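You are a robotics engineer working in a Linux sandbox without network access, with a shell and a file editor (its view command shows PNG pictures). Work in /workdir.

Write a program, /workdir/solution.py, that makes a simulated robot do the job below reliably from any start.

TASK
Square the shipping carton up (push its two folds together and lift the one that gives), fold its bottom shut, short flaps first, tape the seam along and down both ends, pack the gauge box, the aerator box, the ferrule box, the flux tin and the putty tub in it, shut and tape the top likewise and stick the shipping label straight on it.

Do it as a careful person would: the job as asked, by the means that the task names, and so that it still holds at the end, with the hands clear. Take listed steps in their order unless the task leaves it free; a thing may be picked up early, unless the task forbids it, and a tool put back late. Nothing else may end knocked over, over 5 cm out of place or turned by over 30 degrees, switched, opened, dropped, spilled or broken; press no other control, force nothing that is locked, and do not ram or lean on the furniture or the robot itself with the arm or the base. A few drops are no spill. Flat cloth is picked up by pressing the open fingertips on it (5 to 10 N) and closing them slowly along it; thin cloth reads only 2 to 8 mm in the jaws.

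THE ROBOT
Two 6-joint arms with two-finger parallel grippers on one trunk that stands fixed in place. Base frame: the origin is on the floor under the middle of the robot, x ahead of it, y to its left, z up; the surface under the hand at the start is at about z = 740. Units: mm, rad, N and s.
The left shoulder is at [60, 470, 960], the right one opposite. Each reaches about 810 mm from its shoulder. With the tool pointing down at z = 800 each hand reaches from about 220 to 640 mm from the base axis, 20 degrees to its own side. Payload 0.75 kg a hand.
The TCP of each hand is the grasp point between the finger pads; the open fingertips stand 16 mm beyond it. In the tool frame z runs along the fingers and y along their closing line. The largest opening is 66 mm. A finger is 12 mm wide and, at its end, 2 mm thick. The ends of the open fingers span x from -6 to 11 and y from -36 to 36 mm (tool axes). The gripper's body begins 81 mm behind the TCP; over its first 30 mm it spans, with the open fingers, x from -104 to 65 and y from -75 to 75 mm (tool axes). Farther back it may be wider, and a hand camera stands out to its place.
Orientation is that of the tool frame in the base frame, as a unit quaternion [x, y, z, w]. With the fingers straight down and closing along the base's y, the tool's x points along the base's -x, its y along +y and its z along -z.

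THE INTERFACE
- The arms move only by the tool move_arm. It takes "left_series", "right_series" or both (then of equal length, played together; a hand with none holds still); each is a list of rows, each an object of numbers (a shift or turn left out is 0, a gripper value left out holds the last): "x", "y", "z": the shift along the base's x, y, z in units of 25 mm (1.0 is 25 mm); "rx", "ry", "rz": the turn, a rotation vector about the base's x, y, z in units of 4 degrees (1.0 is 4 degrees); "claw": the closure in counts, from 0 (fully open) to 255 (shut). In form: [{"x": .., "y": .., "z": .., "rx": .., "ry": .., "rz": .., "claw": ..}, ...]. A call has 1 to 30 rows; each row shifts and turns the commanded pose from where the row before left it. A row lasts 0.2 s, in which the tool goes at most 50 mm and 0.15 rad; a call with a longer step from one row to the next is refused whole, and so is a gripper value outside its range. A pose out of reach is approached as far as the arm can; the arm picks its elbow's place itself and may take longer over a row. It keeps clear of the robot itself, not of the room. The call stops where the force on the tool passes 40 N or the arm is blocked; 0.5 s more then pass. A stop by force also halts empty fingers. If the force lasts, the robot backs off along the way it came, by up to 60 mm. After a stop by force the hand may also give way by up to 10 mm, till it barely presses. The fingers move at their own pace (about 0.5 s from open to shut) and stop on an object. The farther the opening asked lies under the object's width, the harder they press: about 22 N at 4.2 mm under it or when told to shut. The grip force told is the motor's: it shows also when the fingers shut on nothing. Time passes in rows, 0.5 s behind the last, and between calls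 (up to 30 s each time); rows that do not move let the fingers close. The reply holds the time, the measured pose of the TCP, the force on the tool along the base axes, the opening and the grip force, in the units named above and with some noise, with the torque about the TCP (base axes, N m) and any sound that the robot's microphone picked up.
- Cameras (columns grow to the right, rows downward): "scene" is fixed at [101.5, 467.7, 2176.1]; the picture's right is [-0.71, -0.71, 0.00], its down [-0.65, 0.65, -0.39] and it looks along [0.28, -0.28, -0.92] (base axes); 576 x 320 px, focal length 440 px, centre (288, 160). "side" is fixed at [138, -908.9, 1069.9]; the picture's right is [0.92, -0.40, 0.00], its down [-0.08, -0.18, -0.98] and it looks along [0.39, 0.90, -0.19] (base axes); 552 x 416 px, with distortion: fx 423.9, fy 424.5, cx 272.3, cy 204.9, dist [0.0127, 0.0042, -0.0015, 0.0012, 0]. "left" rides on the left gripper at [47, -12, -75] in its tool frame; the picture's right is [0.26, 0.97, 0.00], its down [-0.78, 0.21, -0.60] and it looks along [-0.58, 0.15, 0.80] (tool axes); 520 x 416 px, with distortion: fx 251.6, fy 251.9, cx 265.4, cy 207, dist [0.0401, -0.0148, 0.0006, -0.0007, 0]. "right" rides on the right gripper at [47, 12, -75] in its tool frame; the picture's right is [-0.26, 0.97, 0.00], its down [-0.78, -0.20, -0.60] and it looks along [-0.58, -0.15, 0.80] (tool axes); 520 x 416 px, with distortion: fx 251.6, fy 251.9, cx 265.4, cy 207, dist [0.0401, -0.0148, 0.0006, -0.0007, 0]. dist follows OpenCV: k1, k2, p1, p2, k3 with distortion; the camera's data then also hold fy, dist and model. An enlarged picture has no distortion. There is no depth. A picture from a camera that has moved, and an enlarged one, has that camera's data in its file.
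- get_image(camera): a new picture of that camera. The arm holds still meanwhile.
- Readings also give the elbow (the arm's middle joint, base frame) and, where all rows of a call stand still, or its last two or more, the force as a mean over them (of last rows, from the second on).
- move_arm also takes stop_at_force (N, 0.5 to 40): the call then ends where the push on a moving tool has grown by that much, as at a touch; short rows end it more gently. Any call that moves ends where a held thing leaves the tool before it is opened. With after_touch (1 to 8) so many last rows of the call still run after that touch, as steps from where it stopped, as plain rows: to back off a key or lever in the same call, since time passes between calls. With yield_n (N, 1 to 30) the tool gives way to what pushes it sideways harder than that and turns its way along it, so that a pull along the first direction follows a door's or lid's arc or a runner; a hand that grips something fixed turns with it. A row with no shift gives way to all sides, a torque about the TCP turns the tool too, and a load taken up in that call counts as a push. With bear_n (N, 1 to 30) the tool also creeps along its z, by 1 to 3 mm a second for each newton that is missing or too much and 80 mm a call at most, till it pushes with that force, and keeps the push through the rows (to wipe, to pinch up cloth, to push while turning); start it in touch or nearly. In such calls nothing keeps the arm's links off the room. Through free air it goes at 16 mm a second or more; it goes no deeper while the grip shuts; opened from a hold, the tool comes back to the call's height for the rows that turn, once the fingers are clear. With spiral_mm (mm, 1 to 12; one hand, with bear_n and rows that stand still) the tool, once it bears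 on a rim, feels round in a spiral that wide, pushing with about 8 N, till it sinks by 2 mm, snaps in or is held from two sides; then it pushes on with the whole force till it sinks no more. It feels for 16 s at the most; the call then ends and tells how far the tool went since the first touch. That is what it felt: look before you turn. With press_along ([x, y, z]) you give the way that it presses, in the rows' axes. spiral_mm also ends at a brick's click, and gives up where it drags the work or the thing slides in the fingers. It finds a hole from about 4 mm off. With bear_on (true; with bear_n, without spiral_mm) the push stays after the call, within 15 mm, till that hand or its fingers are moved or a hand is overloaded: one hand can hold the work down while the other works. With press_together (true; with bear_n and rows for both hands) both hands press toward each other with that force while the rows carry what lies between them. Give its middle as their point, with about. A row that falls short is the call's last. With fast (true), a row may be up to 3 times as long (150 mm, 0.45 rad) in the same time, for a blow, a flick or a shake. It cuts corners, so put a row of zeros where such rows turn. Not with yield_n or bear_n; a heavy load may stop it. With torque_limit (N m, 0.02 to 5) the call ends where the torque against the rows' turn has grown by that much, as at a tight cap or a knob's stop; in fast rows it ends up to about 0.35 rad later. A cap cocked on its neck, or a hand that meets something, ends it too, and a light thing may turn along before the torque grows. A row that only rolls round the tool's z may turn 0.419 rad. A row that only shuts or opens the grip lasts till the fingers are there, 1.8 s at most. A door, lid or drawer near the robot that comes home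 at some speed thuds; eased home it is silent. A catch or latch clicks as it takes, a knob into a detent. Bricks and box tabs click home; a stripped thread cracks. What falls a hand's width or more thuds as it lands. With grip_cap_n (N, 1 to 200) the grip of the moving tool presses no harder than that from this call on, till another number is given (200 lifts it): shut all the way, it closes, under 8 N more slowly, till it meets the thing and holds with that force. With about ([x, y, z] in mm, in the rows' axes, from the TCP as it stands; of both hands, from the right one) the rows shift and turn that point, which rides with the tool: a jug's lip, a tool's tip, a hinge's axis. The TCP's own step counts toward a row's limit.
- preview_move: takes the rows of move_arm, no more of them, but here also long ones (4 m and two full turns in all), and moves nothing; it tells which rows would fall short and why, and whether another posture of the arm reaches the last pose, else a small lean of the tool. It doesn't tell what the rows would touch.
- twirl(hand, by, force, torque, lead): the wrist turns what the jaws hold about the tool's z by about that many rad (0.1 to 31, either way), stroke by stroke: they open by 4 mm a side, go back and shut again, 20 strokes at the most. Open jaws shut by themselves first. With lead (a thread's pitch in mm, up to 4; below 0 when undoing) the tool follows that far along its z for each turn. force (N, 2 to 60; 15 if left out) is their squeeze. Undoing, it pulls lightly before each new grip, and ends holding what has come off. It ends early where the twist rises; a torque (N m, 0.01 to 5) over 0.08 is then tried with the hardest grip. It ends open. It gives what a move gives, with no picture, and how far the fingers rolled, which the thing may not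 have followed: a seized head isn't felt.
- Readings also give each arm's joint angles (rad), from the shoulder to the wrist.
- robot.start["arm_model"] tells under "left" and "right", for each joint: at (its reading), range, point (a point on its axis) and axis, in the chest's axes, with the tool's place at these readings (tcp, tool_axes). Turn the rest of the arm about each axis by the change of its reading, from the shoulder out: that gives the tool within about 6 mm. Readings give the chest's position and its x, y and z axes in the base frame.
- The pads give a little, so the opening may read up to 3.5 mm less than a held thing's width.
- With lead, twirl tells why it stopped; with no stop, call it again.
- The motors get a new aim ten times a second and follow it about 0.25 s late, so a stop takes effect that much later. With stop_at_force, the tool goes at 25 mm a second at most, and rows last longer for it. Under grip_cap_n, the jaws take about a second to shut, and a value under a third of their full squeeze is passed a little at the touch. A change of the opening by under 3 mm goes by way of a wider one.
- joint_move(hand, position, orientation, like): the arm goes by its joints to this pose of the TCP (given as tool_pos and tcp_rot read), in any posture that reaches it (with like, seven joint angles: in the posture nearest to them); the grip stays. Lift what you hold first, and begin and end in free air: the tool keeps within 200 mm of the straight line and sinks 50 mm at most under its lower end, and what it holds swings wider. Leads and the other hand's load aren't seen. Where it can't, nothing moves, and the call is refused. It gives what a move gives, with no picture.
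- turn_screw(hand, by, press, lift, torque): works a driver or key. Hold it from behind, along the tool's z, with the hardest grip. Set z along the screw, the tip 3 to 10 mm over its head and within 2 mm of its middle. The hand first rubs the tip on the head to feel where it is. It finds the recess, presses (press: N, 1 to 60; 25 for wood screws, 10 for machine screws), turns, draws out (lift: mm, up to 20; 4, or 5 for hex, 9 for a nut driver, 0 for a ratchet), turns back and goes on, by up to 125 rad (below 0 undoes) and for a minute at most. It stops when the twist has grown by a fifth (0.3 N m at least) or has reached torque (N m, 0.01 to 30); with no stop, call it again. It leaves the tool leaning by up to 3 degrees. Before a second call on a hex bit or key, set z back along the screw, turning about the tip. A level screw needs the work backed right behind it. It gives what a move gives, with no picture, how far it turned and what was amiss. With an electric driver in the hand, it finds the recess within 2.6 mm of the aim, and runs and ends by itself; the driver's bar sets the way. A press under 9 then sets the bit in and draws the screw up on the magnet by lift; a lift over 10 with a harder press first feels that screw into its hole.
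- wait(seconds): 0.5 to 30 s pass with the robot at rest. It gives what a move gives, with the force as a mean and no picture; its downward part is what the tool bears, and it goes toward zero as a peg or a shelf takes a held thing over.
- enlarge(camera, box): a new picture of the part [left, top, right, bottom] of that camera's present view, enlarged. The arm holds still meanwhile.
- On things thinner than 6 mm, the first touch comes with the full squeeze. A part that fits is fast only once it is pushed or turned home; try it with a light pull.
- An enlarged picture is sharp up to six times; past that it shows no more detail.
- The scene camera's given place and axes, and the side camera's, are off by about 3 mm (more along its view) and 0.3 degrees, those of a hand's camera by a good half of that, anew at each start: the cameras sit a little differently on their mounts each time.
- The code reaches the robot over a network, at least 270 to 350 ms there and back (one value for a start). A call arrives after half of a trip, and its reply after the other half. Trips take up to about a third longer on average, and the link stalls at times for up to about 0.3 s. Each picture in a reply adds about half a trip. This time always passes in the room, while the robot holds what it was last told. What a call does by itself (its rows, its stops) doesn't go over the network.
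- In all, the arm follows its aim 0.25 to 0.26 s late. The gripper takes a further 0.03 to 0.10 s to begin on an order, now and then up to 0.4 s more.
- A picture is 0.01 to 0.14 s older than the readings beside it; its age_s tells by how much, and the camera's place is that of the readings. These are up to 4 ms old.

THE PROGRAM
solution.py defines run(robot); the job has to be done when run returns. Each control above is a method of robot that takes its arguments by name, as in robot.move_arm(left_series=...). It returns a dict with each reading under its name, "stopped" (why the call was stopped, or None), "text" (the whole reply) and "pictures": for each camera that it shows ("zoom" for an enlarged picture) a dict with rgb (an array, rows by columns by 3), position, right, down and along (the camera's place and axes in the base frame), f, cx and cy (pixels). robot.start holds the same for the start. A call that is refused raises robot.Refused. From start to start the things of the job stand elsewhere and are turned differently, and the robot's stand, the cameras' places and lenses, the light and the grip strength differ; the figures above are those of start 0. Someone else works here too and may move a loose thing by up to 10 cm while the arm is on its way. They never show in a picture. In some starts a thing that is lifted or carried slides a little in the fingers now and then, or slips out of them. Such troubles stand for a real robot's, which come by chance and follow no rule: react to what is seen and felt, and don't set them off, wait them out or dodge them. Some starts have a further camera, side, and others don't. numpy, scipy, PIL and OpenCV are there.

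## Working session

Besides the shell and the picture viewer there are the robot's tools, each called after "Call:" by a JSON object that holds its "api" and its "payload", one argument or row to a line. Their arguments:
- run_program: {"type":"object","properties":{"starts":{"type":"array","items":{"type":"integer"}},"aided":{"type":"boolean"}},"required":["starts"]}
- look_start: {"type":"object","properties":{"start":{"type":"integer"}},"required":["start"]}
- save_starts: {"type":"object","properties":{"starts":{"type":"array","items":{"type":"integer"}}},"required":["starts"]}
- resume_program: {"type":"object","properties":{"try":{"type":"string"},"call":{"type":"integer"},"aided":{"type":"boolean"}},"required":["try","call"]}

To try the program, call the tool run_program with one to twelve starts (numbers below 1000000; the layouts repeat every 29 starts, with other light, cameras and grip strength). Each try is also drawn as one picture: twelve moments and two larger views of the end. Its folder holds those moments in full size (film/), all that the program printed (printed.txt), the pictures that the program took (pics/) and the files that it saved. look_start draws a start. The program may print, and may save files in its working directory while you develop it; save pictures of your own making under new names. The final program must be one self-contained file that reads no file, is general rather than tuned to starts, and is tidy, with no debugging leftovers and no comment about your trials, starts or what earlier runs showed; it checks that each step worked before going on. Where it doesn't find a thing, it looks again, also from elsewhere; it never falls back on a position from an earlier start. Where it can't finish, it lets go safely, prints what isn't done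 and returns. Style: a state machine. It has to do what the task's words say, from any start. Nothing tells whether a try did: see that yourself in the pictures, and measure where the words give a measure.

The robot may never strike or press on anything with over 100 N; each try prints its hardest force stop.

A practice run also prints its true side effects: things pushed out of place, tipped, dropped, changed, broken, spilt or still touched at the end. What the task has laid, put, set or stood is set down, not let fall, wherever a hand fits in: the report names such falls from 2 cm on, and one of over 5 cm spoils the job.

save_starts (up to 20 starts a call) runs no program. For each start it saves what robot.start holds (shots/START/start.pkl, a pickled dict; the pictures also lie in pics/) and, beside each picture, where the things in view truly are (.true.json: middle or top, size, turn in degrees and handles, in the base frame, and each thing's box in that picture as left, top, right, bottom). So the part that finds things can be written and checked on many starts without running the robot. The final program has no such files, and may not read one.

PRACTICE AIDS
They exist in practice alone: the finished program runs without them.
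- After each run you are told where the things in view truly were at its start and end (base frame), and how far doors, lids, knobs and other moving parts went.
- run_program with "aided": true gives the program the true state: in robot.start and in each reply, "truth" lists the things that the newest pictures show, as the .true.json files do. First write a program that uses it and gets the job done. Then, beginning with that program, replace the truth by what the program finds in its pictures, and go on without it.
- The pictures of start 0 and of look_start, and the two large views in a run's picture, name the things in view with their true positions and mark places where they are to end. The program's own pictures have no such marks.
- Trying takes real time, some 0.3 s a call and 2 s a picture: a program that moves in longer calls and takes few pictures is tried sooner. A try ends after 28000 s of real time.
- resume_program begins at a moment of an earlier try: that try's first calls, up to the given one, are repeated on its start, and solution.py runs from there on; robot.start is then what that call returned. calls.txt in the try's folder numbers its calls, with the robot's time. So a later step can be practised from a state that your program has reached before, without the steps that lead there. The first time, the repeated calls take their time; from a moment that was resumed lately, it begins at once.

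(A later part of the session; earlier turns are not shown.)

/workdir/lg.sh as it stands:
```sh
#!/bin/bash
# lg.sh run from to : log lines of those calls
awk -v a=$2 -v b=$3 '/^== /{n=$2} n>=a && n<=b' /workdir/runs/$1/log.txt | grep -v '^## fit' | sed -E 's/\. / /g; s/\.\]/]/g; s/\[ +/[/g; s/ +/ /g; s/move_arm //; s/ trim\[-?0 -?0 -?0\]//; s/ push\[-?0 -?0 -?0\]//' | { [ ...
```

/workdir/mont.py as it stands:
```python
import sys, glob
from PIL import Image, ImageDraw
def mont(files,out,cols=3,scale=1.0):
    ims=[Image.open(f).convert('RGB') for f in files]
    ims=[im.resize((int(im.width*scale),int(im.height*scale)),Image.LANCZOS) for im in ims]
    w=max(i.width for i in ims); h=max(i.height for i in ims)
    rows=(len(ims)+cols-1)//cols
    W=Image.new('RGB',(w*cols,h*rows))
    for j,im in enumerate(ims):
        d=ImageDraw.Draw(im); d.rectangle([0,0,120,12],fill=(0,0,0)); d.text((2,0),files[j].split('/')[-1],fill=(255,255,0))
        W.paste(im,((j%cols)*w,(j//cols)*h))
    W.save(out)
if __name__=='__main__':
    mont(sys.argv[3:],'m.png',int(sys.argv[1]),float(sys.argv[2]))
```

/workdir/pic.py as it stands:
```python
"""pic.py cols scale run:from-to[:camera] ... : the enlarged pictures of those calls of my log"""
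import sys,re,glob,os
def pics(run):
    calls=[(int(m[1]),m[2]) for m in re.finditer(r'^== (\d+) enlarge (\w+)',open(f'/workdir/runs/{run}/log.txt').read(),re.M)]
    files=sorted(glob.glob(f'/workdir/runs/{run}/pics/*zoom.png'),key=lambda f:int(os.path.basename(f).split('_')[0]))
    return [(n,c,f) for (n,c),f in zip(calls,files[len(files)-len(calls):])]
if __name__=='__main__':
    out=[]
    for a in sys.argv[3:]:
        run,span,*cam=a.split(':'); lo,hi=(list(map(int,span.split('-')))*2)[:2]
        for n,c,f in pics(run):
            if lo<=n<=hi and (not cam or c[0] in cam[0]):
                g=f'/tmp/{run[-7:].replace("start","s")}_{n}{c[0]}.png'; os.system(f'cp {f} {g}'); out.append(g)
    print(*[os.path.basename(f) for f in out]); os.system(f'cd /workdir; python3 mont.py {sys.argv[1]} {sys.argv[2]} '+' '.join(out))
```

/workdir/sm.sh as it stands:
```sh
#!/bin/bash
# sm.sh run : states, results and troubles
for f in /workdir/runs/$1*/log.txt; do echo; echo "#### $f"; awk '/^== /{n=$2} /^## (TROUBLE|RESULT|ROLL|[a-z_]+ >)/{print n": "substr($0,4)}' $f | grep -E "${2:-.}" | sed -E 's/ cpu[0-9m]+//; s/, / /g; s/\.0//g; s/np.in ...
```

```bash
cd /workdir; for s in 44 46 50 54; do n=$(grep -o "MARK square@[0-9]*" runs/062_start$s/log.txt | head -1 | cut -d@ -f2); echo "#$s"; ./lg.sh 062_start$s $((n+1)) $((n+18)) | grep "push\|spot" | cut -c1-150; done; ./sm.sh 062 "square" 130 | grep -v "^$" | cut -c1-150 | grep -v "^1[5-9].*\[48.*-97 20\]"
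```

```text
#44
126 enlarge scene |## spot carton True [478.9 19.2 -89.9 2.7] true [488.0, 19.0, 742.0] -89.0 lw=2 
134 9 l t284.3 | l p[474 153 742] miss[2 -3 -0] r1 F[-15 18 30] push[0 -7 -18] w0.0
135 10 r t287.2 | r p[489 -275 745] miss[-9 10 -4] r2 trim[-0 -1 -1] F[-6 -9 8] push[-0 2 -0] w65.8
136 14 r t290.9 | r p[480 -261 769] miss[-0 -1 1] r1 trim[-0 -1 -1] F[6 -11 -5] push[-0 11 -1] w65.9
137 26 r t297.0 | r p[480 -134 907] miss[-1 -5 -6] r1 trim[-0 -1 -1] F[-6 -9 5] push[-0 5 -3] w65.9
139 16 rl t311.9 | l p[481 152 742] miss[-5 -2 -0] r0 F[-1 2 7] push[0 -0 -4] w0.0 | r p[480 -255 798] miss[-0 2 1] r0 trim[-0 -1 -1] F[1 1 2] w65.9
142 enlarge scene |## spot carton True [480.1 30.7 -90.2 26 ] true [489.0, 30.0, 742.0] -90.0 lw=26 
#46
118 enlarge scene |## spot carton True [478 47.7 -102.6 2.4] true [470.0, 42.0, 742.0] -103.0 lw=2 
124 9 l t266.8 | l p[503 180 741] miss[1 -4 1] r0 F[-12 16 30] push[-2 -7 -18] w0.2
125 10 r t269.7 | r p[422 -232 744] miss[-6 1 -3] r1 trim[0 0 2] F[-4 -3 2] push[0 2 -0] w65.5
126 14 r t273.4 | r p[410 -204 775] miss[6 -22 -5] r2 trim[0 0 2] F[-1 -0 -6] push[2 11 -1] w65.8
127 26 r t279.5 | r p[435 -95 900] miss[9 -12 1] r1 trim[0 0 2] F[-6 -6 -1] push[1 5 -3] w65.8
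129 16 rl t294.4 | l p[504 179 742] miss[1 -3 0] r1 F[-16 10 15] push[-0 -0 -4] w0.2 | r p[417 -218 798] miss[1 -0 1] r1 trim[0 0 2] F[2 2 3] w65.8
132 enlarge scene |## spot carton True [480.6 60.4 -103.2 2.9] true [472.0, 54.0, 742.0] -103.0 lw=2 
#50
135 enlarge scene |## spot carton True [469.7 18.1 -90.6 3 ] true [474.0, 12.0, 742.0] -90.0 lw=2 
143 9 l t310.4 | l p[465 152 741] miss[4 -3 1] r1 trim[-2 -0 -0] F[-8 16 28] push[-0 -7 -18] w0.0
144 10 r t313.3 | r p[474 -276 747] miss[-7 9 -6] r2 trim[-2 -1 0] F[-7 -10 14] push[0 2 -0] w66.0
145 14 r t317.0 | r p[452 -233 774] miss[15 -30 -3] r3 trim[-2 -1 0] F[4 0 -5] push[0 11 -1] w66.0
146 26 r t323.1 | r p[454 -124 900] miss[14 -16 1] r2 trim[-2 -1 0] F[-7 -6 -1] push[0 5 -3] w66.0
148 16 rl t338.2 | l p[465 152 741] miss[4 -2 1] r1 trim[-2 -0 -0] F[-6 6 9] push[-0 -0 -4] w0.0 | r p[465 -255 797] miss[2 0 2] r0 trim[-2 -1 0] F[0 
151 enlarge scene |## spot carton True [469.9 31.2 -90.6 4.9] true [474.0, 25.0, 742.0] -91.0 lw=2 
#54
142 enlarge scene |## spot carton True [448.5 17.3 -89.1 2.8] true [451.0, 13.0, 742.0] -89.0 lw=2 
149 9 l t302.4 | l p[442 150 740] miss[2 -2 2] r1 trim[-2 -0 0] F[-9 16 26] push[0 -7 -18] w0.0
150 10 r t305.2 | r p[459 -265 745] miss[-6 -2 -4] r1 F[-4 -4 8] push[-0 2 -0] w66.2
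151 14 r t308.9 | r p[454 -261 771] miss[-1 -3 -0] r1 F[-2 -14 -3] push[-0 11 -1] w66.2
152 26 r t315.1 | r p[453 -134 908] miss[-2 -7 -7] r1 F[-5 -9 7] push[-0 5 -3] w65.7
154 16 rl t329.9 | l p[445 149 740] miss[-1 -0 2] r1 trim[-2 -0 0] F[-1 4 9] push[0 -0 -4] w0.0 | r p[454 -254 800] miss[-1 -1 -1] r1 F[2 1 3] w66.1
157 enlarge scene |## spot carton True [451 26.4 -89.7 20.5] true [453.0, 22.0, 742.0] -90.0 lw=20 
#### /workdir/runs/062_start44/log.txt
124: slide > square 04:37 [479 19 -90 3] lw=2 [[488 19 742] -89 0]
140: square > square 04:38 [479 26 -90 20] lw=26 [[489 30 742] -90 0]
156: square > square 04:39 [480 38 -90 87] lw=87 [[489 34 742] -92 0]
158: square > stand 04:39 [481 34 -92 88] lw=87 [[489 34 742] -92 0]
#### /workdir/runs/062_start45/log.txt
144: slide > square 04:38 [482 48 -103 3] lw=2 [[483 55 742] -103 0]
155: TROUBLE square a move was cut short: stopped in row 10 (right hand): the force on the tool passed its limit at 40 N (the read
168: TROUBLE square a move was cut short: stopped in row 7 (right hand): the force on the tool passed its limit at 40 N (the readi
185: square > square 04:40 [483 55 -103 20] lw=2 [[486 66 742] -103 0]
194: TROUBLE square a move was cut short: stopped in row 11 (right hand): the force on the tool passed its limit at 40 N (the read
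210: square > square 04:41 [485 67 -104 20] lw=24 [[489 77 742] -104 0]
227: square > square 04:42 [489 77 -105 87] lw=86 [[491 78 742] -104 0]
229: square > stand 04:42 [489 72 -104 87] lw=86 [[491 78 742] -104 0]
#### /workdir/runs/062_start46/log.txt
116: slide > square 04:35 [478 48 -103 2] lw=2 [[470 42 742] -103 0]
130: square > square 04:36 [480 55 -103 20] lw=2 [[472 54 742] -103 0]
145: square > square 04:37 [482 67 -103 20] lw=2 [[475 66 742] -103 0]
160: square > square 04:38 [485 79 -103 20] lw=24 [[477 77 742] -103 0]
162: square > clear 04:38 [486 82 -103 25] lw=24 [[477 77 742] -103 0]
191: slide > square 04:39 [477 50 -102 24] lw=23 [[469 45 742] -102 0]
207: square > square 04:40 [479 57 -102 87] lw=87 [[470 47 742] -102 0]
209: square > stand 04:40 [478 52 -102 87] lw=87 [[470 47 742] -102 0]
#### /workdir/runs/062_start47/log.txt
127: slide > square 04:36 [480 -35 -97 2] lw=2 [[481 -40 742] -97 0]
143: square > square 04:37 [481 -29 -97 20] lw=2 [[483 -27 742] -97 0]
202: square > square 04:40 [488 29 -97 20] lw=2 [[489 32 742] -97 0]
217: square > square 04:40 [489 44 -97 20] lw=2 [[490 46 742] -97 0]
232: square > square 04:41 [490 58 -97 20] lw=2 [[492 61 742] -97 0]
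234: square > clear 04:41 [491 65 -97 4] lw=2 [[492 61 742] -97 0]
259: slide > square 04:42 [481 -39 -96 3] lw=2 [[482 -44 742] -96 0]
276: square > square 04:43 [482 -32 -96 20] lw=2 [[483 -29 742] -96 0]
289: square > square 04:44 [483 -17 -96 20] lw=2 [[484 -14 742] -96 0]
#### /workdir/runs/062_start48/log.txt
137: slide > square 04:36 [478 -41 -90 3] lw=2 [[477 -39 742] -90 0]
153: square > square 04:37 [478 -34 -91 20] lw=20 [[481 -27 742] -90 0]
165: TROUBLE square a move was cut short: stopped in row 22 (right hand): the force on the tool passed its limit at 40 N (the read
184: square > square 04:39 [483 11 -92 20] lw=25 [[476 12 742] -91 0]
200: square > square 04:40 [478 17 -92 87] lw=86 [[477 15 742] -92 0]
202: square > stand 04:40 [479 14 -93 87] lw=86 [[477 15 742] -92 0]
#### /workdir/runs/062_start49/log.txt
214: slide > square 04:40 [474 18 -87 4] lw=2 [[473 16 742] -87 0]
225: TROUBLE square a move was cut short: stopped in row 9 (left hand): the force on the tool passed its limit at 40 N (the readin
242: square > square 04:41 [473 25 -87 20] lw=2 [[472 27 742] -87 0]
251: TROUBLE square a move was cut short: stopped in row 8 (left hand): the force on the tool passed its limit at 40 N (the readin
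264: TROUBLE square a move was cut short: stopped in row 2 (left hand): the force on the tool passed its limit at 44 N (the readin
275: TROUBLE square a move was cut short: stopped in row 9 (left hand): the force on the tool passed its limit at 40 N (the readin
286: TROUBLE square a move was cut short: stopped in row 11 (left hand): the force on the tool passed its limit at 42 N (the readi
297: TROUBLE square a move was cut short: stopped in row 5 (left hand): the force on the tool passed its limit at 40 N (the readin
309: TROUBLE square a move was cut short: stopped in row 2 (left hand): the force on the tool passed its limit at 44 N (the readin
319: TROUBLE square a move was cut short: stopped in row 9 (left hand): the force on the tool passed its limit at 40 N (the readin
329: TROUBLE square a move was cut short: stopped in row 9 (left hand): the force on the tool passed its limit at 40 N (the readin
#### /workdir/runs/062_start50/log.txt
133: slide > square 04:37 [470 18 -91 3] lw=2 [[474 12 742] -90 0]
149: square > square 04:38 [470 25 -91 20] lw=2 [[474 25 742] -91 0]
163: square > square 04:39 [470 38 -91 20] lw=24 [[475 38 742] -90 0]
179: square > square 04:40 [471 51 -90 87] lw=88 [[475 40 742] -91 0]
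181: square > stand 04:40 [471 45 -91 88] lw=88 [[475 40 742] -91 0]
#### /workdir/runs/062_start51/log.txt
123: slide > square 04:36 [479 50 -104 2] lw=2 [[482 51 742] -104 0]
132: TROUBLE square a move was cut short: stopped in row 9 (right hand): the force on the tool passed its limit at 40 N (the readi
149: square > square 04:37 [480 57 -104 20] lw=2 [[485 62 742] -104 0]
159: TROUBLE square a move was cut short: stopped in row 10 (right hand): the force on the tool passed its limit at 40 N (the read
170: TROUBLE square a move was cut short: stopped in row 9 (right hand): the force on the tool passed its limit at 40 N (the readi
186: square > square 04:39 [483 68 -104 20] lw=2 [[487 74 742] -104 0]
200: square > square 04:40 [485 80 -104 20] lw=24 [[489 88 742] -105 0]
202: square > clear 04:40 [485 86 -105 25] lw=24 [[489 88 742] -105 0]
225: slide > square 04:41 [477 49 -103 24] lw=23 [[480 51 742] -103 0]
241: square > square 04:42 [478 56 -103 87] lw=86 [[479 52 742] -103 0]
243: square > stand 04:42 [476 52 -103 86] lw=86 [[479 52 742] -103 0]
#### /workdir/runs/062_start52/log.txt
163: slide > square 04:38 [466 -7 -104 3] lw=2 [[465 -6 742] -104 0]
174: TROUBLE square a move was cut short: stopped in row 9 (right hand): the force on the tool passed its limit at 40 N (the readi
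185: TROUBLE square a move was cut short: stopped in row 8 (right hand): the force on the tool passed its limit at 43 N (the readi
196: TROUBLE square a move was cut short: stopped in row 8 (right hand): the force on the tool passed its limit at 44 N (the readi
208: TROUBLE square a move was cut short: stopped in row 9 (right hand): the force on the tool passed its limit at 41 N (the readi
220: TROUBLE square a move was cut short: stopped in row 8 (right hand): the force on the tool passed its limit at 48 N (the readi
232: TROUBLE square a move was cut short: stopped in row 7 (right hand): the force on the tool passed its limit at 45 N (the readi
249: square > square 04:41 [467 -1 -104 20] lw=26 [[467 2 742] -104 0]
265: square > square 04:42 [469 7 -104 87] fb=1 lb=-1 lw=88 [[464 4 742] -104 0]
267: square > stand 04:42 [466 2 -104 88] fb=1 lb=-1 lw=88 [[464 4 742] -104 0]
#### /workdir/runs/062_start53/log.txt
144: slide > square 04:36 [450 -40 -90 4] lw=2 [[443 -44 742] -90 0]
154: TROUBLE square a move was cut short: stopped in row 10 (left hand): the force on the tool passed its limit at 43 N (the readi
166: TROUBLE square a move was cut short: stopped in row 3 (left hand): the force on the tool passed its limit at 40 N (the readin
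182: square > square 04:38 [450 -33 -90 20] lw=2 [[443 -36 742] -90 0]
191: TROUBLE square a move was cut short: stopped in row 9 (left hand): the force on the tool passed its limit at 40 N (the readin
201: TROUBLE square a move was cut short: stopped in row 10 (left hand): the force on the tool passed its limit at 42 N (the readi
210: TROUBLE square a move was cut short: stopped in row 9 (left hand): the force on the tool passed its limit at 40 N (the readin
226: square > square 04:40 [448 -24 -91 20] lw=24 [[442 -26 742] -90 0]
236: TROUBLE square a move was cut short: stopped in row 21 (right hand): the force on the tool passed its limit at 40 N (the read
249: TROUBLE square a move was cut short: stopped in row 3 (left hand): the force on the tool passed its limit at 40 N (the readin
260: TROUBLE square a move was cut short: stopped in row 3 (left hand): the force on the tool passed its limit at 40 N (the readin
#### /workdir/runs/062_start54/log.txt
140: slide > square 04:36 [449 17 -89 3] lw=2 [[451 13 742] -89 0]
155: square > square 04:37 [448 24 -89 20] lw=20 [[453 22 742] -90 0]
170: TROUBLE square a move was cut short: left hand out of reach approached as far as the arm can: row 1 (row 1: joint 6 at its en
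189: square > square 04:39 [451 78 -90 87] lw=88 [[453 70 742] -91 0]
191: square > stand 04:39 [451 73 -91 89] lw=88 [[453 70 742] -91 0]
#### /workdir/runs/062_start55/log.txt
```

```bash
cd /workdir; sed -n '/def brace/,/def bend/p' fin_061/h_square.py; sed -n '/def fork/,/def cradle/p' fin_061/h_square.py | diff - <(sed -n '/def fork/,/def cradle/p' fin/h_square.py); ./sm.sh 061 "square >|TROUBLE square" 100 | grep -v "^$" | sed -E 's/square > //; s/\[\[.*//' | awk '/^####/{printf "\n%s ", substr($2,19,7); next}{printf "| %s %s ", $2, $NF}'; echo; Q=1 ./lg.sh 062_start52 170 174 | cut -c1-300;  Q=1 ./lg.sh 062_start51 129 132 | cut -c1-300; Q=1 ./lg.sh 062_start45 152 155 | cut -c1-300
```

```text
    def brace(self, at, ready):
        """Brings the right hand to a pose, and stands the left on the table against its fold."""
        rig = self.rig
        rig.enter(LEFT, self.stops(at)[1:])
        self.eye.confirm()
        rig.move({LEFT: self.stops(at)[-1], RIGHT: ready}, step=20)
        rig.settle(*SIDES)
        rig.go(LEFT, self.stop(at, 50, out=10, push=-2 * Z), self.stop(at, 50, out=-1, push=2 * at.u - 2 * Z), step=6)
        rig.go(LEFT, self.stop(at, 50, out=-1, push=8 * at.u - 18 * Z), step=10, still=1)

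    def expect(self, at, opened):
        self.carton.become(lying_carton, (*at.origin[:2], at.yaw, opened), (20, 20, 5, 12), others=(85, 55, 25, 2))
        self.eye.enter_up('carton')

    def open(self):
        """Pushes the folds together and lifts the one that gives."""
        rig, at = self.rig, self.carton.frame()
        high, over, down, *arc = plan = self.lifts(at)
        rig.enter(RIGHT, plan)
        self.brace(at, over)
        rig.go(RIGHT, down, self.lifting(at, 2, 0.2), step=5, still=1)
        rig.go(RIGHT, self.lifting(at, 10, 0.3), self.lifting(at, 12), step=4, still=2)
        self.force = min(self.force + 3, 17)
        rig.go(RIGHT, *arc, step=10, must=False)
        rig.wait(10)
        self.expect(at, self.AJAR)
        rig.move({RIGHT: [self.lifting(at, a, 0) for a in self.arc(65, 22)], LEFT: self.stop(at, 50, push=-4 * Z)}, step=12)
        rig.move({RIGHT: [self.lifting(at, 22, 0, out=30, up=up) for up in (10, 90)], LEFT: self.stops(at)[:0:-1]}, step=25)

    def bend(self):

start10 | square lw=19 | square lw=91 | stand lw=91 
start11 | square lw=20 | square lw=2 | TROUBLE lw=2 | TROUBLE lw=2 | TROUBLE lw=2 | TROUBLE lw=2 | TROUBLE lw=2 | TROUBLE lw=2 | TROUBLE lw=2 
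start12 | square lw=19 | square lw=93 | stand lw=93 
start13 | square lw=2 | square lw=20 | square lw=25 | TROUBLE lw=25 | TROUBLE lw=25 | TROUBLE lw=25 | TROUBLE lw=25 | TROUBLE lw=25 | TROUBLE lw=25 
start14 | square lw=24 | square rt=1 | square lw=29 | TROUBLE lw=29 | TROUBLE lw=29 | TROUBLE lw=29 | TROUBLE lw=29 | TROUBLE lw=29 | TROUBLE lw=29 
start30 | square lw=21 | TROUBLE passed | square lw=3 | square lw=30 | square lw=94 | stand lw=94 
start31 | square lw=20 | square lw=20 | TROUBLE lw=20 | square lw=30 | square rb=1 | square rb=1 | square lw=31 | square rb=1 | square rb=1 
start32 | square lw=20 | square lw=92 | stand lw=92 
start33 | square lw=20 | square lw=91 | stand lw=91 
start7/ | square lw=18 | TROUBLE r | TROUBLE lw=27 | TROUBLE lw=27 | TROUBLE lw=27 | TROUBLE lw=27 | TROUBLE lw=27 | TROUBLE lw=27 | TROUBLE lw=27 
start8/ | square lw=18 | square lw=91 | stand lw=91 
start9/ | square lw=20 | square lw=91 | stand lw=91 

170 enlarge scene
171 4 lr t347.1 | l p[495 124 758] miss[0 -2 -1] r0 F[2 -0 3] w0.0 q[0.43 0.87 1.36 -2.25 -1 -0.29] | r p[391 -306 760] miss[2 2 1] r1 F[-3 -1 4] w66.0 q[0.19 0.42 2.26 1.18 0.55 -2.28]
172 2 lr t348.4 | l p[493 121 756] miss[2 1 1] r1 trim[0 -1 -1] F[-5 3 4] w0.0 q[0.43 0.87 1.36 -2.24 -0.99 -0.29] | r p[393 -304 759] miss[-0 0 2] r1 trim[1 1 1] F[-5 -2 3] w66.0 q[0.19 0.42 2.26 1.18 0.55 -2.28]
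173 9 l t351.1 | l p[491 122 739] miss[3 -1 3] r1 trim[0 -1 -1] F[-5 15 25] push[-2 -7 -18] w0.0 q[0.44 0.91 1.34 -2.25 -0.99 -0.31]
174 10 r t353.8 | r p[400 -302 747] miss[-2 18 -6] r3 trim[1 1 1] F[-14 -10 15] push[1 2 -0] w63.0 q[0.2 0.47 2.23 1.26 0.53 -2.33] | !! stopped in row 9 (right hand): the force on the tool passed its limit at 40 N (the readings are from after the stop); the commanded pose is now the measured one |#

129 enlarge scene
130 4 lr t288.0 | l p[509 178 758] miss[-1 1 -1] r0 F[-2 0 2] w0.2 q[0.33 0.87 1.37 0.81 1.01 2.73] | r p[408 -248 762] miss[-1 0 -1] r0 F[-6 -1 4] w65.9 q[0.3 0.46 2.14 1.24 0.52 -2.05]
131 9 l t290.6 | l p[506 181 740] miss[1 -3 2] r1 F[-5 13 27] push[-2 -7 -18] w0.2 q[0.33 0.91 1.36 0.8 1 2.71]
132 10 r t293.2 | r p[414 -243 745] miss[-2 17 -4] r1 F[5 1 -0] push[1 2 -0] w65.9 q[0.3 0.52 2.11 1.31 0.5 -2.12] | !! stopped in row 9 (right hand): the force on the tool passed its limit at 40 N (the readings are from after the stop); the commanded pose is now the measured one |## TROUBLE square 

152 2 lr t326.7 | l p[513 176 759] miss[-4 1 -2] r1 trim[-1 1 -1] F[3 -1 2] w0.1 q[0.31 0.89 1.32 0.83 1.05 2.73] | r p[413 -250 758] miss[-2 1 3] r1 trim[-2 0 1] F[6 2 -4] w66.3 q[0.33 0.49 2.09 1.13 0.53 -2.01]
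153 2 l t328.0 | l p[507 178 753] miss[3 -1 4] r0 trim[-4 1 -2] F[8 -3 -0] w0.1 q[0.31 0.89 1.34 0.83 1.05 2.72]
154 9 l t330.6 | l p[504 181 741] miss[5 -5 1] r1 trim[-4 1 -2] F[-12 15 31] push[-2 -7 -18] w0.1 q[0.31 0.92 1.34 0.83 1.04 2.7 ]
155 10 r t333.2 | r p[418 -244 745] miss[-2 15 -4] r1 trim[-2 0 1] F[-0 -0 3] push[1 2 -0] w66.3 q[0.34 0.54 2.07 1.2 0.51 -2.06] | !! stopped in row 10 (right hand): the force on the tool passed its limit at 40 N (the readings are from after the stop); the commanded pose is now the measured one |##
```

```bash
cd /workdir; Q=1 ./lg.sh 062_start48 161 168 | cut -c1-330;  Q=1 ./lg.sh 062_start53 233 238 | cut -c1-330; Q=1 ./lg.sh 062_start54 163 174 | cut -c1-430; for s in 44 45 50; do n=$(grep -o "MARK square@[0-9]*" runs/062_start$s/log.txt | tail -2 | head -1 | cut -d@ -f2); ./lg.sh 062_start$s $((n+6)) $((n+16)) | cut -c1-200|grep " r p"; done
```

```text
161 9 l t349.0 | l p[477 104 741] miss[4 -3 1] r1 trim[-1 -2 0] F[-14 20 30] push[-0 -7 -18] w0.2 q[0.49 0.84 1.51 -2.11 -0.73 -0.36]
162 7 r t351.3 | r p[480 -288 797] miss[-0 -2 0] r0 trim[-0 2 1] F[-5 -1 2] w66.0 q[0.1 0.62 1.78 0.95 1 -0.55]
163 3 r t353.7 | r p[480 -287 797] miss[-1 -3 -0] r1 trim[-0 2 1] F[-2 -1 1] w20.2 q[0.1 0.62 1.78 0.95 1 -0.56] | !! stopped in row 3 (right hand): the held thing left the tool; the commanded pose is now the measured one
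164 1 lr t355.3 | l p[478 104 741] miss[4 -3 1] r1 trim[-1 -2 0] F[-12 19 28] push[-0 -7 -18] w0.2 q[0.49 0.84 1.51 -2.11 -0.73 -0.36] | r p[481 -290 796] miss[-1 0 0] r0 trim[-0 2 1] F[8 0 -5] w20.3 q[0.1 0.62 1.78 0.94 1 -0.56]
165 30 r t360.4 | r p[479 -208 888] miss[3 43 11] r1 trim[-0 2 1] F[2 -4 4] push[0 6 -16] w24.9 q[0.29 0.46 1.69 0.88 1.03 -0.23] | !! stopped in row 22 (right hand): the force on the tool passed its limit at 40 N (the readings are from after the stop); the commanded pose is now the measured one |## TROUBLE square a move was cut
166 get_image side
167 enlarge side |## lw=62 [[483.0, -16.0, 742.0], -90.0, 0]
168 3 lr t362.9 | l p[482 103 741] miss[0 -1 -0] r0 F[-1 0 -2] w0.2 q[0.49 0.84 1.5 -2.1 -0.72 -0.36] | r p[478 -206 888] miss[1 -2 -0] r1 F[-2 -3 -1] w50.0 q[0.29 0.46 1.69 0.88 1.03 -0.23]

233 9 l t473.7 | l p[445 110 743] miss[1 -2 -1] r1 F[-12 20 28] push[-0 -7 -18] w0.0 q[0.53 0.76 1.68 -1.99 -0.64 -0.38]
234 7 r t476.0 | r p[449 -283 795] miss[1 -0 2] r0 F[-4 -1 3] w66.1 q[0.08 0.54 1.96 1.07 0.93 -0.75]
235 3 r t477.8 | r p[449 -283 795] miss[-0 -1 2] r0 F[-2 -1 1] w20.8 q[0.08 0.54 1.96 1.07 0.92 -0.75]
236 30 r t482.8 | r p[447 -203 885] miss[3 44 13] r1 F[0 -4 4] push[0 6 -16] w28.0 q[0.28 0.36 1.87 0.99 0.95 -0.39] | !! stopped in row 21 (right hand): the force on the tool passed its limit at 40 N (the readings are from after the stop); the commanded pose is now the measured one |## TROUBLE square a move was cut short: stopp
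237 enlarge side |## lw=60 [[443.0, -17.0, 742.0], -90.0, 0]
238 3 lr t484.7 | l p[452 109 744] miss[-1 0 -1] r0 F[1 -1 -1] w0.0 q[0.53 0.77 1.66 -1.99 -0.63 -0.38] | r p[447 -202 885] miss[-0 -0 0] r0 F[5 -0 1] w53.2 q[0.28 0.36 1.87 1 0.95 -0.4 ]

163 9 l t344.6 | l p[446 159 740] miss[2 -1 2] r1 F[-8 15 28] push[0 -7 -18] w0.0 q[0.44 0.72 1.78 1.18 0.64 2.63]
164 7 r t346.8 | r p[455 -233 796] miss[0 -1 0] r0 trim[0 -1 1] F[-6 -1 4] w66.1 q[0.22 0.57 1.87 1.04 0.87 -0.6 ]
165 3 r t348.4 | r p[455 -232 797] miss[-1 -2 0] r0 trim[0 -1 1] F[1 1 -1] w32.3 q[0.22 0.58 1.87 1.05 0.87 -0.61] | !! stopped in row 3 (right hand): the held thing left the tool; the commanded pose is now the measured one
166 1 lr t349.6 | l p[446 159 740] miss[2 -1 2] r1 F[-7 13 20] push[0 -7 -18] w0.0 q[0.44 0.72 1.77 1.16 0.64 2.66] | r p[454 -234 796] miss[0 -0 1] r0 trim[0 -1 1] F[9 1 -6] w19.5 q[0.22 0.58 1.87 1.04 0.87 -0.61]
167 30 r t356.6 | r p[448 -101 900] miss[6 -8 -1] r1 trim[0 -1 1] F[-7 -8 18] push[-0 6 -16] w39.9 q[0.52 0.47 1.63 0.88 0.87 -0.08]
168 4 r t358.2 | r p[448 -85 898] miss[6 -5 1] r1 trim[0 -1 1] F[-6 -7 19] push[-0 6 -20] w51.2 q[0.55 0.49 1.59 0.87 0.85 -0.04]
169 19 rl t362.7 | l p[450 192 915] miss[-2 1 27] r1 F[4 -2 -4] w0.0 q[0.36 0.31 1.77 0.84 0.91 3.06] | r p[448 -45 895] miss[6 -9 1] r1 trim[0 -1 1] F[-3 -2 15] push[-0 3 -16] w55.8 q[0.64 0.56 1.45 0.75 0.83 0.14] | !! left hand out of reach, approached as far as the arm can: row 18 (row 18: joint 6 at its end (1 is at the shoulder); short by 15.0 mm and 0.017 rad)
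170 1 lr t363.7 | l p[450 194 924] miss[-2 -0 18] r1 F[1 -1 -5] w0.0 q[0.35 0.3 1.77 0.85 0.93 3.06] | r p[448 -47 895] miss[6 -7 0] r1 trim[0 -1 1] F[3 5 15] push[-0 3 -16] w55.8 q[0.63 0.56 1.45 0.75 0.84 0.14] | !! left hand out of reach, approached as far as the arm can: row 1 (row 1: joint 6 at its end (1 is at the shoulder); short by 26.0 mm and 0.017 rad) |## TROUBLE square a move was cut short: left hand out of reach, 
171 enlarge side |## fb=1 lw=100 [[453.0, 30.0, 742.0], -90.0, 0]
172 9 lr t366.0 | l p[452 227 965] miss[-19 8 65] r2 F[1 -1 -3] w0.0 q[0.27 0.21 1.76 0.81 1.03 3.06] | r p[444 -100 906] miss[-9 9 95] r5 F[10 6 -3] w53.8 q[0.56 0.47 1.53 0.67 0.94 0.16] | !! left hand out of reach, approached as far as the arm can: row 5 (row 5: joint 6 at its end (1 is at the shoulder); short by 16.0 mm and 0.017 rad)
173 4 lr t367.0 | l p[451 227 969] miss[-18 7 60] r2 F[1 0 -4] w0.0 q[0.27 0.2 1.76 0.81 1.04 3.07] | r p[445 -88 945] miss[-10 -2 55] r0 F[0 0 -4] w54.0 q[0.56 0.41 1.52 0.71 0.94 0.17] | !! left hand out of reach, approached as far as the arm can: row 1 (row 1: joint 6 at its end (1 is at the shoulder); short by 27.0 mm and 0.017 rad)
174 wait t368.3 |## MARK square@174
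148 7 r t328.0 | r p[483 -229 797] miss[-1 -0 -1] r1 F[-7 -3 3] w65.9
149 3 r t329.9 | r p[485 -228 799] miss[-3 -1 -3] r1 F[-4 -1 0] w33.0 | !! stopped in row 3 (right hand): the held thing left the tool; the commanded pose is now the measured one
150 1 lr t331.0 | l p[476 166 742] miss[2 -4 -0] r1 F[-14 19 29] push[-0 -7 -18] w0.0 | r p[482 -230 796] miss[-1 0 1] r0 F[7 1 0] w20.2
151 30 r t337.9 | r p[475 -98 898] miss[7 -7 1] r1 F[-8 -10 18] push[0 6 -16] w39.9
152 4 r t339.6 | r p[476 -78 897] miss[6 -9 2] r1 F[-6 -7 19] push[0 6 -20] w50.5
153 19 rl t344.3 | l p[479 197 941] miss[-1 1 1] r0 F[0 -1 -5] w0.0 | r p[477 -39 895] miss[6 -10 1] r1 F[-3 -2 15] push[0 3 -16] w56.2
154 13 r t347.8 | r p[489 30 851] miss[-6 7 2] r1 F[-10 -11 11] push[0 0 -10] w60.5
156 18 r t365.1 | r p[485 -134 971] miss[-2 0 0] r0 F[0 1 -4] w65.5 |## square > square cpu1m171 04:39 [480, 38, -90, 87] lw=87 [[489.0, 34.0, 742.0], -92.0, 0]
217 2 lr t462.0 | l p[521 200 760] miss[-3 -2 -3] r1 trim[-1 -1 -4] F[-3 1 3] w0.1 | r p[420 -216 831] miss[-4 1 -2] r1 trim[0 2 0] F[-4 -2 3] w66.0
218 2 lr t463.2 | l p[520 200 757] miss[-3 -2 -0] r1 trim[-3 -2 -6] F[1 -0 2] w0.1 | r p[415 -215 828] miss[0 0 1] r0 trim[-3 3 -1] F[0 -0 -0] w66.0
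220 7 r t468.1 | r p[422 -183 796] miss[2 -0 1] r0 trim[-3 3 -1] F[-4 -3 3] w66.0
221 3 r t469.9 | r p[423 -182 796] miss[1 -1 1] r0 trim[-3 3 -1] F[-3 -1 3] w22.3
222 30 r t476.7 | r p[445 -60 894] miss[10 -2 5] r2 trim[-3 3 -1] F[-11 -15 19] push[2 6 -16] w45.5
223 4 r t478.4 | r p[451 -38 897] miss[9 -6 2] r2 trim[-3 3 -1] F[-7 -9 20] push[1 5 -20] w51.2
224 19 rl t483.0 | l p[524 232 937] miss[3 0 5] r0 trim[-3 -2 -6] F[-1 -0 -5] w0.1 | r p[460 -1 896] miss[9 -7 -1] r1 trim[-3 3 -1] F[-6 -6 19] push[1 3 -16] w58.3
225 13 r t486.4 | r p[486 68 851] miss[5 7 1] r1 trim[-3 3 -1] F[-4 -6 12] push[0 0 -10] w60.5
227 18 r t503.7 | r p[446 -89 970] miss[2 -0 2] r0 trim[-3 3 -1] F[0 0 -4] w65.6 |## square > square cpu1m175 04:42 [489, 77, -105, 87] lw=86 [[491.0, 78.0, 742.0], -104.0, 0]
172 7 r t397.8 | r p[473 -215 798] miss[-0 -2 -1] r0 F[-6 -4 3] w65.9
173 3 r t400.1 | r p[475 -217 798] miss[-3 -0 -1] r0 F[-5 -4 3] w21.0
174 30 r t407.5 | r p[472 -90 899] miss[1 -2 0] r1 F[-7 -13 21] push[0 6 -16] w42.5
175 4 r t409.2 | r p[471 -67 899] miss[1 -6 0] r1 F[-4 -7 21] push[0 6 -20] w51.8
176 19 rl t413.9 | l p[467 209 940] miss[1 2 2] r0 trim[-1 -0 -1] F[-0 -1 -5] w0.0 | r p[471 -30 896] miss[2 -6 0] r0 F[-3 -4 17] push[0 3 -16] w57.7
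177 13 r t417.4 | r p[479 45 852] miss[-6 5 0] r1 F[-8 -11 14] push[0 0 -10] w61.0
179 18 r t434.9 | r p[474 -120 969] miss[-2 -1 2] r1 F[1 1 -4] w65.8 |## square > square cpu1m163 04:40 [471, 51, -90, 87] lw=88 [[475.0, 40.0, 742.0], -91.0, 0]
```

```bash
cd /workdir; python3 pic.py 2 1.4 062_start48:167-167 062_start53:237-237; grep -A1 "== 166 " runs/062_start48/calls.txt | head; sed -n 160,166p runs/062_start48/calls.txt | cut -c1-200
```

```text
s48_167s.png s53_237s.png
160 346.3 s move_arm
161 349.0 s move_arm
162 351.3 s move_arm
163 353.7 s move_arm
164 355.3 s move_arm
165 360.4 s move_arm
166 360.7 s get_image
```

View /workdir/m.png

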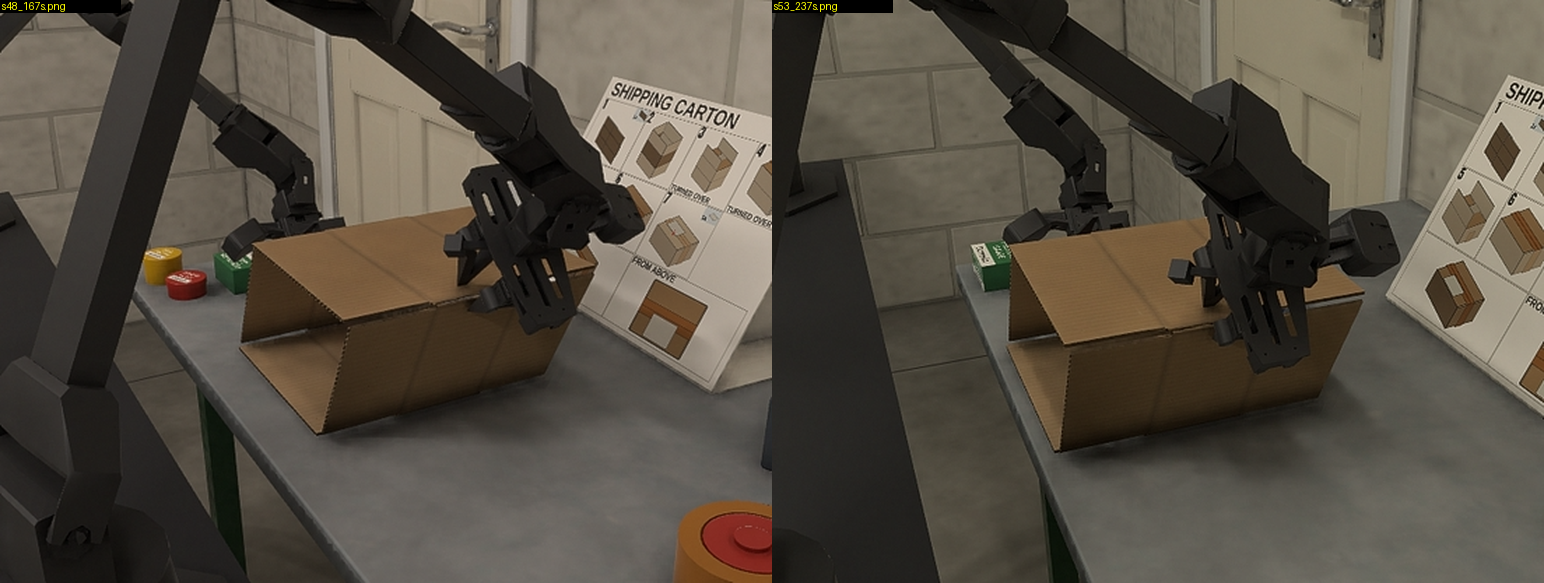

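```bash
cd /workdir; for s in 46 54; do n=$(grep -B30 -m1 "TROUBLE pack the left arm" runs/062_start$s/log.txt | grep -o "^== [0-9]*" | tail -1 | cut -d' ' -f2); Q=1 ./lg.sh 062_start$s $((n-12)) $((n+6)) | cut -c1-200; done
```

```text
457 12 l t1125.2 | l p[409 68 977] miss[0 0 -3] r1 trim[-4 -1 -1] F[-9 12 -5] w53.9 q[0.88 0.71 0.73 -0.04 1.72 -0.72] |## pack > pack cpu1m164 04:53 [397, 47, 0, 92, -1, 2, -63, -57] bb=90 bt=-59 fb=
458 wait t1126.5 |## MARK pack@458
459 enlarge scene |## spot ferrule box True [391.5 398.1 89.2 0 ] true [384.0, 394.0, 754.0] -90.0 
460 19 l t1131.9 | l p[396 402 851] miss[-4 -0 -1] r0 F[7 -3 -2] w53.9 q[0.23 0.15 2.07 -0.04 0.94 -1.37]
461 3 l t1133.6 | l p[395 403 851] miss[-3 -1 -1] r0 F[6 -1 -1] w61.9 q[0.23 0.15 2.07 -0.04 0.94 -1.38]
462 2 l t1134.8 | l p[393 403 851] miss[-2 -1 -0] r0 trim[-2 -1 -1] F[7 -2 -2] w61.9 q[0.23 0.15 2.08 -0.04 0.94 -1.38]
463 wait t1136.2
464 enlarge left |## spot ferrule box True [389.5 399.3 90.5 0 ] true [384.0, 394.0, 754.0] -90.0 
465 3 l t1138.3 | l p[390 397 791] miss[-0 0 1] r0 trim[-2 -1 -1] F[2 1 3] w61.9 q[0.25 0.28 2.14 -0.04 0.74 -1.33]
466 6 l t1140.4 | l p[389 397 751] miss[1 1 1] r0 trim[-2 -1 -1] F[1 1 3] w61.9 q[0.26 0.39 2.15 -0.05 0.62 -1.32]
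467 3 l t1142.1 | l p[388 396 751] miss[1 1 1] r0 trim[-2 -1 -1] F[1 -0 5] w39.1 q[0.26 0.39 2.15 -0.05 0.62 -1.33]
468 5 l t1144.0 | l p[390 394 822] miss[-0 3 -0] r1 trim[-2 -1 -1] F[-0 0 -5] w39.1 q[0.26 0.21 2.11 -0.04 0.85 -1.34]
469 enlarge scene |## spot carton True [397.5 47.7 -0 92 -0.4 1.7 -63.2 -57.1] true [392.0, -45.0, 792.0] 180.0 bb=90 bt=-59 fb=90 ft=-58 lb=90 lw=88 rb=90  |## TROUBLE pack the left arm has no good w
470 get_image side
471 enlarge side |## bb=90 bt=-59 fb=90 ft=-58 lb=90 lw=88 rb=90 [[392.0, -45.0, 792.0], 180.0, 90]
472 wait t1147.2 |## MARK pack@472
473 enlarge scene |## spot carton True [397.4 47.6 -0 92 -0.2 1.6 -62.9 -57.1] true [392.0, -45.0, 792.0] 180.0 bb=90 bt=-59 fb=90 ft=-58 lb=90 lw=88 rb=90  |## TROUBLE pack the left arm has no good w
474 enlarge side |## bb=90 bt=-59 fb=90 ft=-58 lb=90 lw=88 rb=90 [[392.0, -45.0, 792.0], 180.0, 90]
475 wait t1149.8 |## MARK pack@475

459 wait t1072.7 |## MARK pack@459
460 enlarge scene |## spot ferrule box True [473 302.9 138.5 0 ] true [472.0, 295.0, 754.0] -41.0 
461 14 l t1077.0 | l p[479 311 854] miss[-1 -3 -1] r0 F[-0 0 2] w53.9 q[0.38 0.43 1.61 0.01 1.06 -0.3 ]
462 3 l t1078.6 | l p[479 311 853] miss[-1 -3 0] r0 F[-2 1 2] w61.8 q[0.38 0.44 1.61 0.01 1.05 -0.3 ]
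463 2 l t1079.8 | l p[478 309 853] miss[-0 -1 0] r1 trim[-1 -2 0] F[2 0 -0] w61.8 q[0.38 0.44 1.61 0.01 1.06 -0.3 ]
464 wait t1081.2
465 enlarge left |## spot ferrule box True [469.2 300 139.1 0 ] true [472.0, 295.0, 754.0] -41.0 
466 4 l t1083.4 | l p[470 298 794] miss[1 1 -2] r0 trim[-1 -2 0] F[0 1 2] w61.8 q[0.41 0.53 1.68 0 0.89 -0.27]
467 2 l t1084.6 | l p[470 298 792] miss[0 1 -0] r0 trim[-0 -1 -1] F[1 -0 3] w61.8 q[0.41 0.53 1.68 0 0.89 -0.27]
468 6 l t1086.7 | l p[470 298 752] miss[1 1 -0] r0 trim[-0 -1 -1] F[1 -1 2] w61.8 q[0.41 0.62 1.69 0 0.79 -0.27]
469 3 l t1088.3 | l p[470 298 752] miss[1 1 -0] r0 trim[-0 -1 -1] F[-3 1 5] w39.2 q[0.41 0.62 1.69 0 0.79 -0.27]
470 5 l t1090.1 | l p[470 298 820] miss[1 1 2] r0 trim[-0 -1 -1] F[1 -1 -7] w39.2 q[0.41 0.48 1.66 0.01 0.96 -0.27]
471 enlarge scene |## spot carton True [392.7 46 -0.7 92.1 -3.2 1 -60 -55.7] true [397.0, -45.0, 792.0] 179.0 bb=90 bt=-57 fb=90 ft=-59 lb=90 lw=88 rb=90  |## TROUBLE pack the left arm has no good way
472 enlarge side |## bb=90 bt=-57 fb=90 ft=-59 lb=90 lw=88 rb=90 [[397.0, -45.0, 792.0], 179.0, 90]
473 7 lr t1093.3 | l p[452 303 896] miss[0 2 -1] r0 F[1 -1 -6] w39.2 q[0.41 0.31 1.65 0.01 1.14 -0.27] | r p[193 -185 939] miss[2 -1 0] r0 F[2 2 2] w0.0 q[1.14 -0.08 2.03 -0.06 1.19 2.7 ]
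474 wait t1094.6 |## MARK pack@474
475 enlarge scene |## spot carton True [392.7 46 -0.8 92.1 -3.2 1 -60 -55.7] true [397.0, -45.0, 792.0] 179.0 bb=90 bt=-57 fb=90 ft=-59 lb=90 lw=88 rb=90  |## TROUBLE pack the left arm has no good way
476 enlarge side |## bb=90 bt=-57 fb=90 ft=-59 lb=90 lw=88 rb=90 [[397.0, -45.0, 792.0], 179.0, 90]
477 wait t1097.0 |## MARK pack@477
```

```bash
cd /workdir; head -40 runs/062_start55/log.txt | grep -v "^   " | cut -c1-140; python3 pic.py 3 0.9 062_start55:1-16:s
```

```text
== 1 wait  t1.2
## MARK survey@1
== 2 move_arm 14 l t5.0
== 3 move_arm 20 r t10.0
== 4 enlarge scene
## fit [581.6 -14.2  12.4] match 0.41 seen 0.77
## spot signboard False [700.   0.   0.] true None None 
## fit [ 358.6 -515.3    9.5] match 0.63 seen 0.84
## spot gun True [ 358.6 -515.3    9.5] true None None 
## fit [449.6  28.2 -84.2   2. ] match 0.97 seen 1.00
## spot carton True [449.6  28.2 -84.2   2. ] true [443.0, 22.0, 742.0] -84.0 lw=2 
## fit [ 665.2 -339.3   -5.5] match 1.00 seen 1.00
## spot label True [ 665.2 -339.3   -5.5] true [661.0, -348.0, 815.0] -95.0 
== 5 enlarge scene
## fit [323.3 191.7  18.7   0. ] match 0.99 seen 0.99
## spot gauge box True [323.3 191.7  18.7   0. ] true [318.0, 186.0, 758.0] 18.0 
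## fit [295.7 352.2  80.8   0. ] match 1.00 seen 0.92
## spot aerator box True [295.7 352.2  80.8   0. ] true [291.0, 348.0, 755.0] 81.0 
## fit [484.8 407.5  40.8   0. ] match 0.98 seen 1.00
## spot ferrule box True [484.8 407.5  40.8   0. ] true [480.0, 403.0, 754.0] 40.0 
## fit [384.7 352.6   0.    0. ] match 1.00 seen 1.00
## spot flux tin True [384.7 352.6   0.    0. ] true [379.0, 347.0, 752.0] -10.0 
## fit [470.8 228.3  -0.    0. ] match 0.88 seen 1.00
## spot putty tub True [470.8 228.3  -0.    0. ] true [464.0, 222.0, 759.0] 106.0 
== 6 enlarge scene
## fit [449.5  28.2 -84.1   2. ] match 1.00 seen 0.99
## spot carton True [449.5  28.2 -84.1   2. ] true [443.0, 22.0, 742.0] -84.0 lw=2 
== 7 enlarge scene
## fit [ 360.3 -515.5   10.4] match 0.93 seen 0.74
## spot gun True [ 360.3 -515.5   10.4] true None None 
== 8 enlarge scene
## fit [ 665.4 -339.3   -5.4] match 0.99 seen 1.00
## spot label True [ 665.4 -339.3   -5.4] true [661.0, -348.0, 815.0] -95.0 
== 9 enlarge scene
## fit [323.4 191.4  19.2   0. ] match 1.00 seen 0.83
## spot gauge box True [323.4 191.4  19.2   0. ] true [318.0, 186.0, 758.0] 18.0 
== 10 enlarge scene
## fit [296.3 351.9  80.6   0. ] match 1.00 seen 0.83
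s55_4s.png s55_5s.png s55_6s.png s55_7s.png s55_8s.png s55_9s.png s55_10s.png s55_11s.png s55_12s.png s55_13s.png s55_15s.png
```

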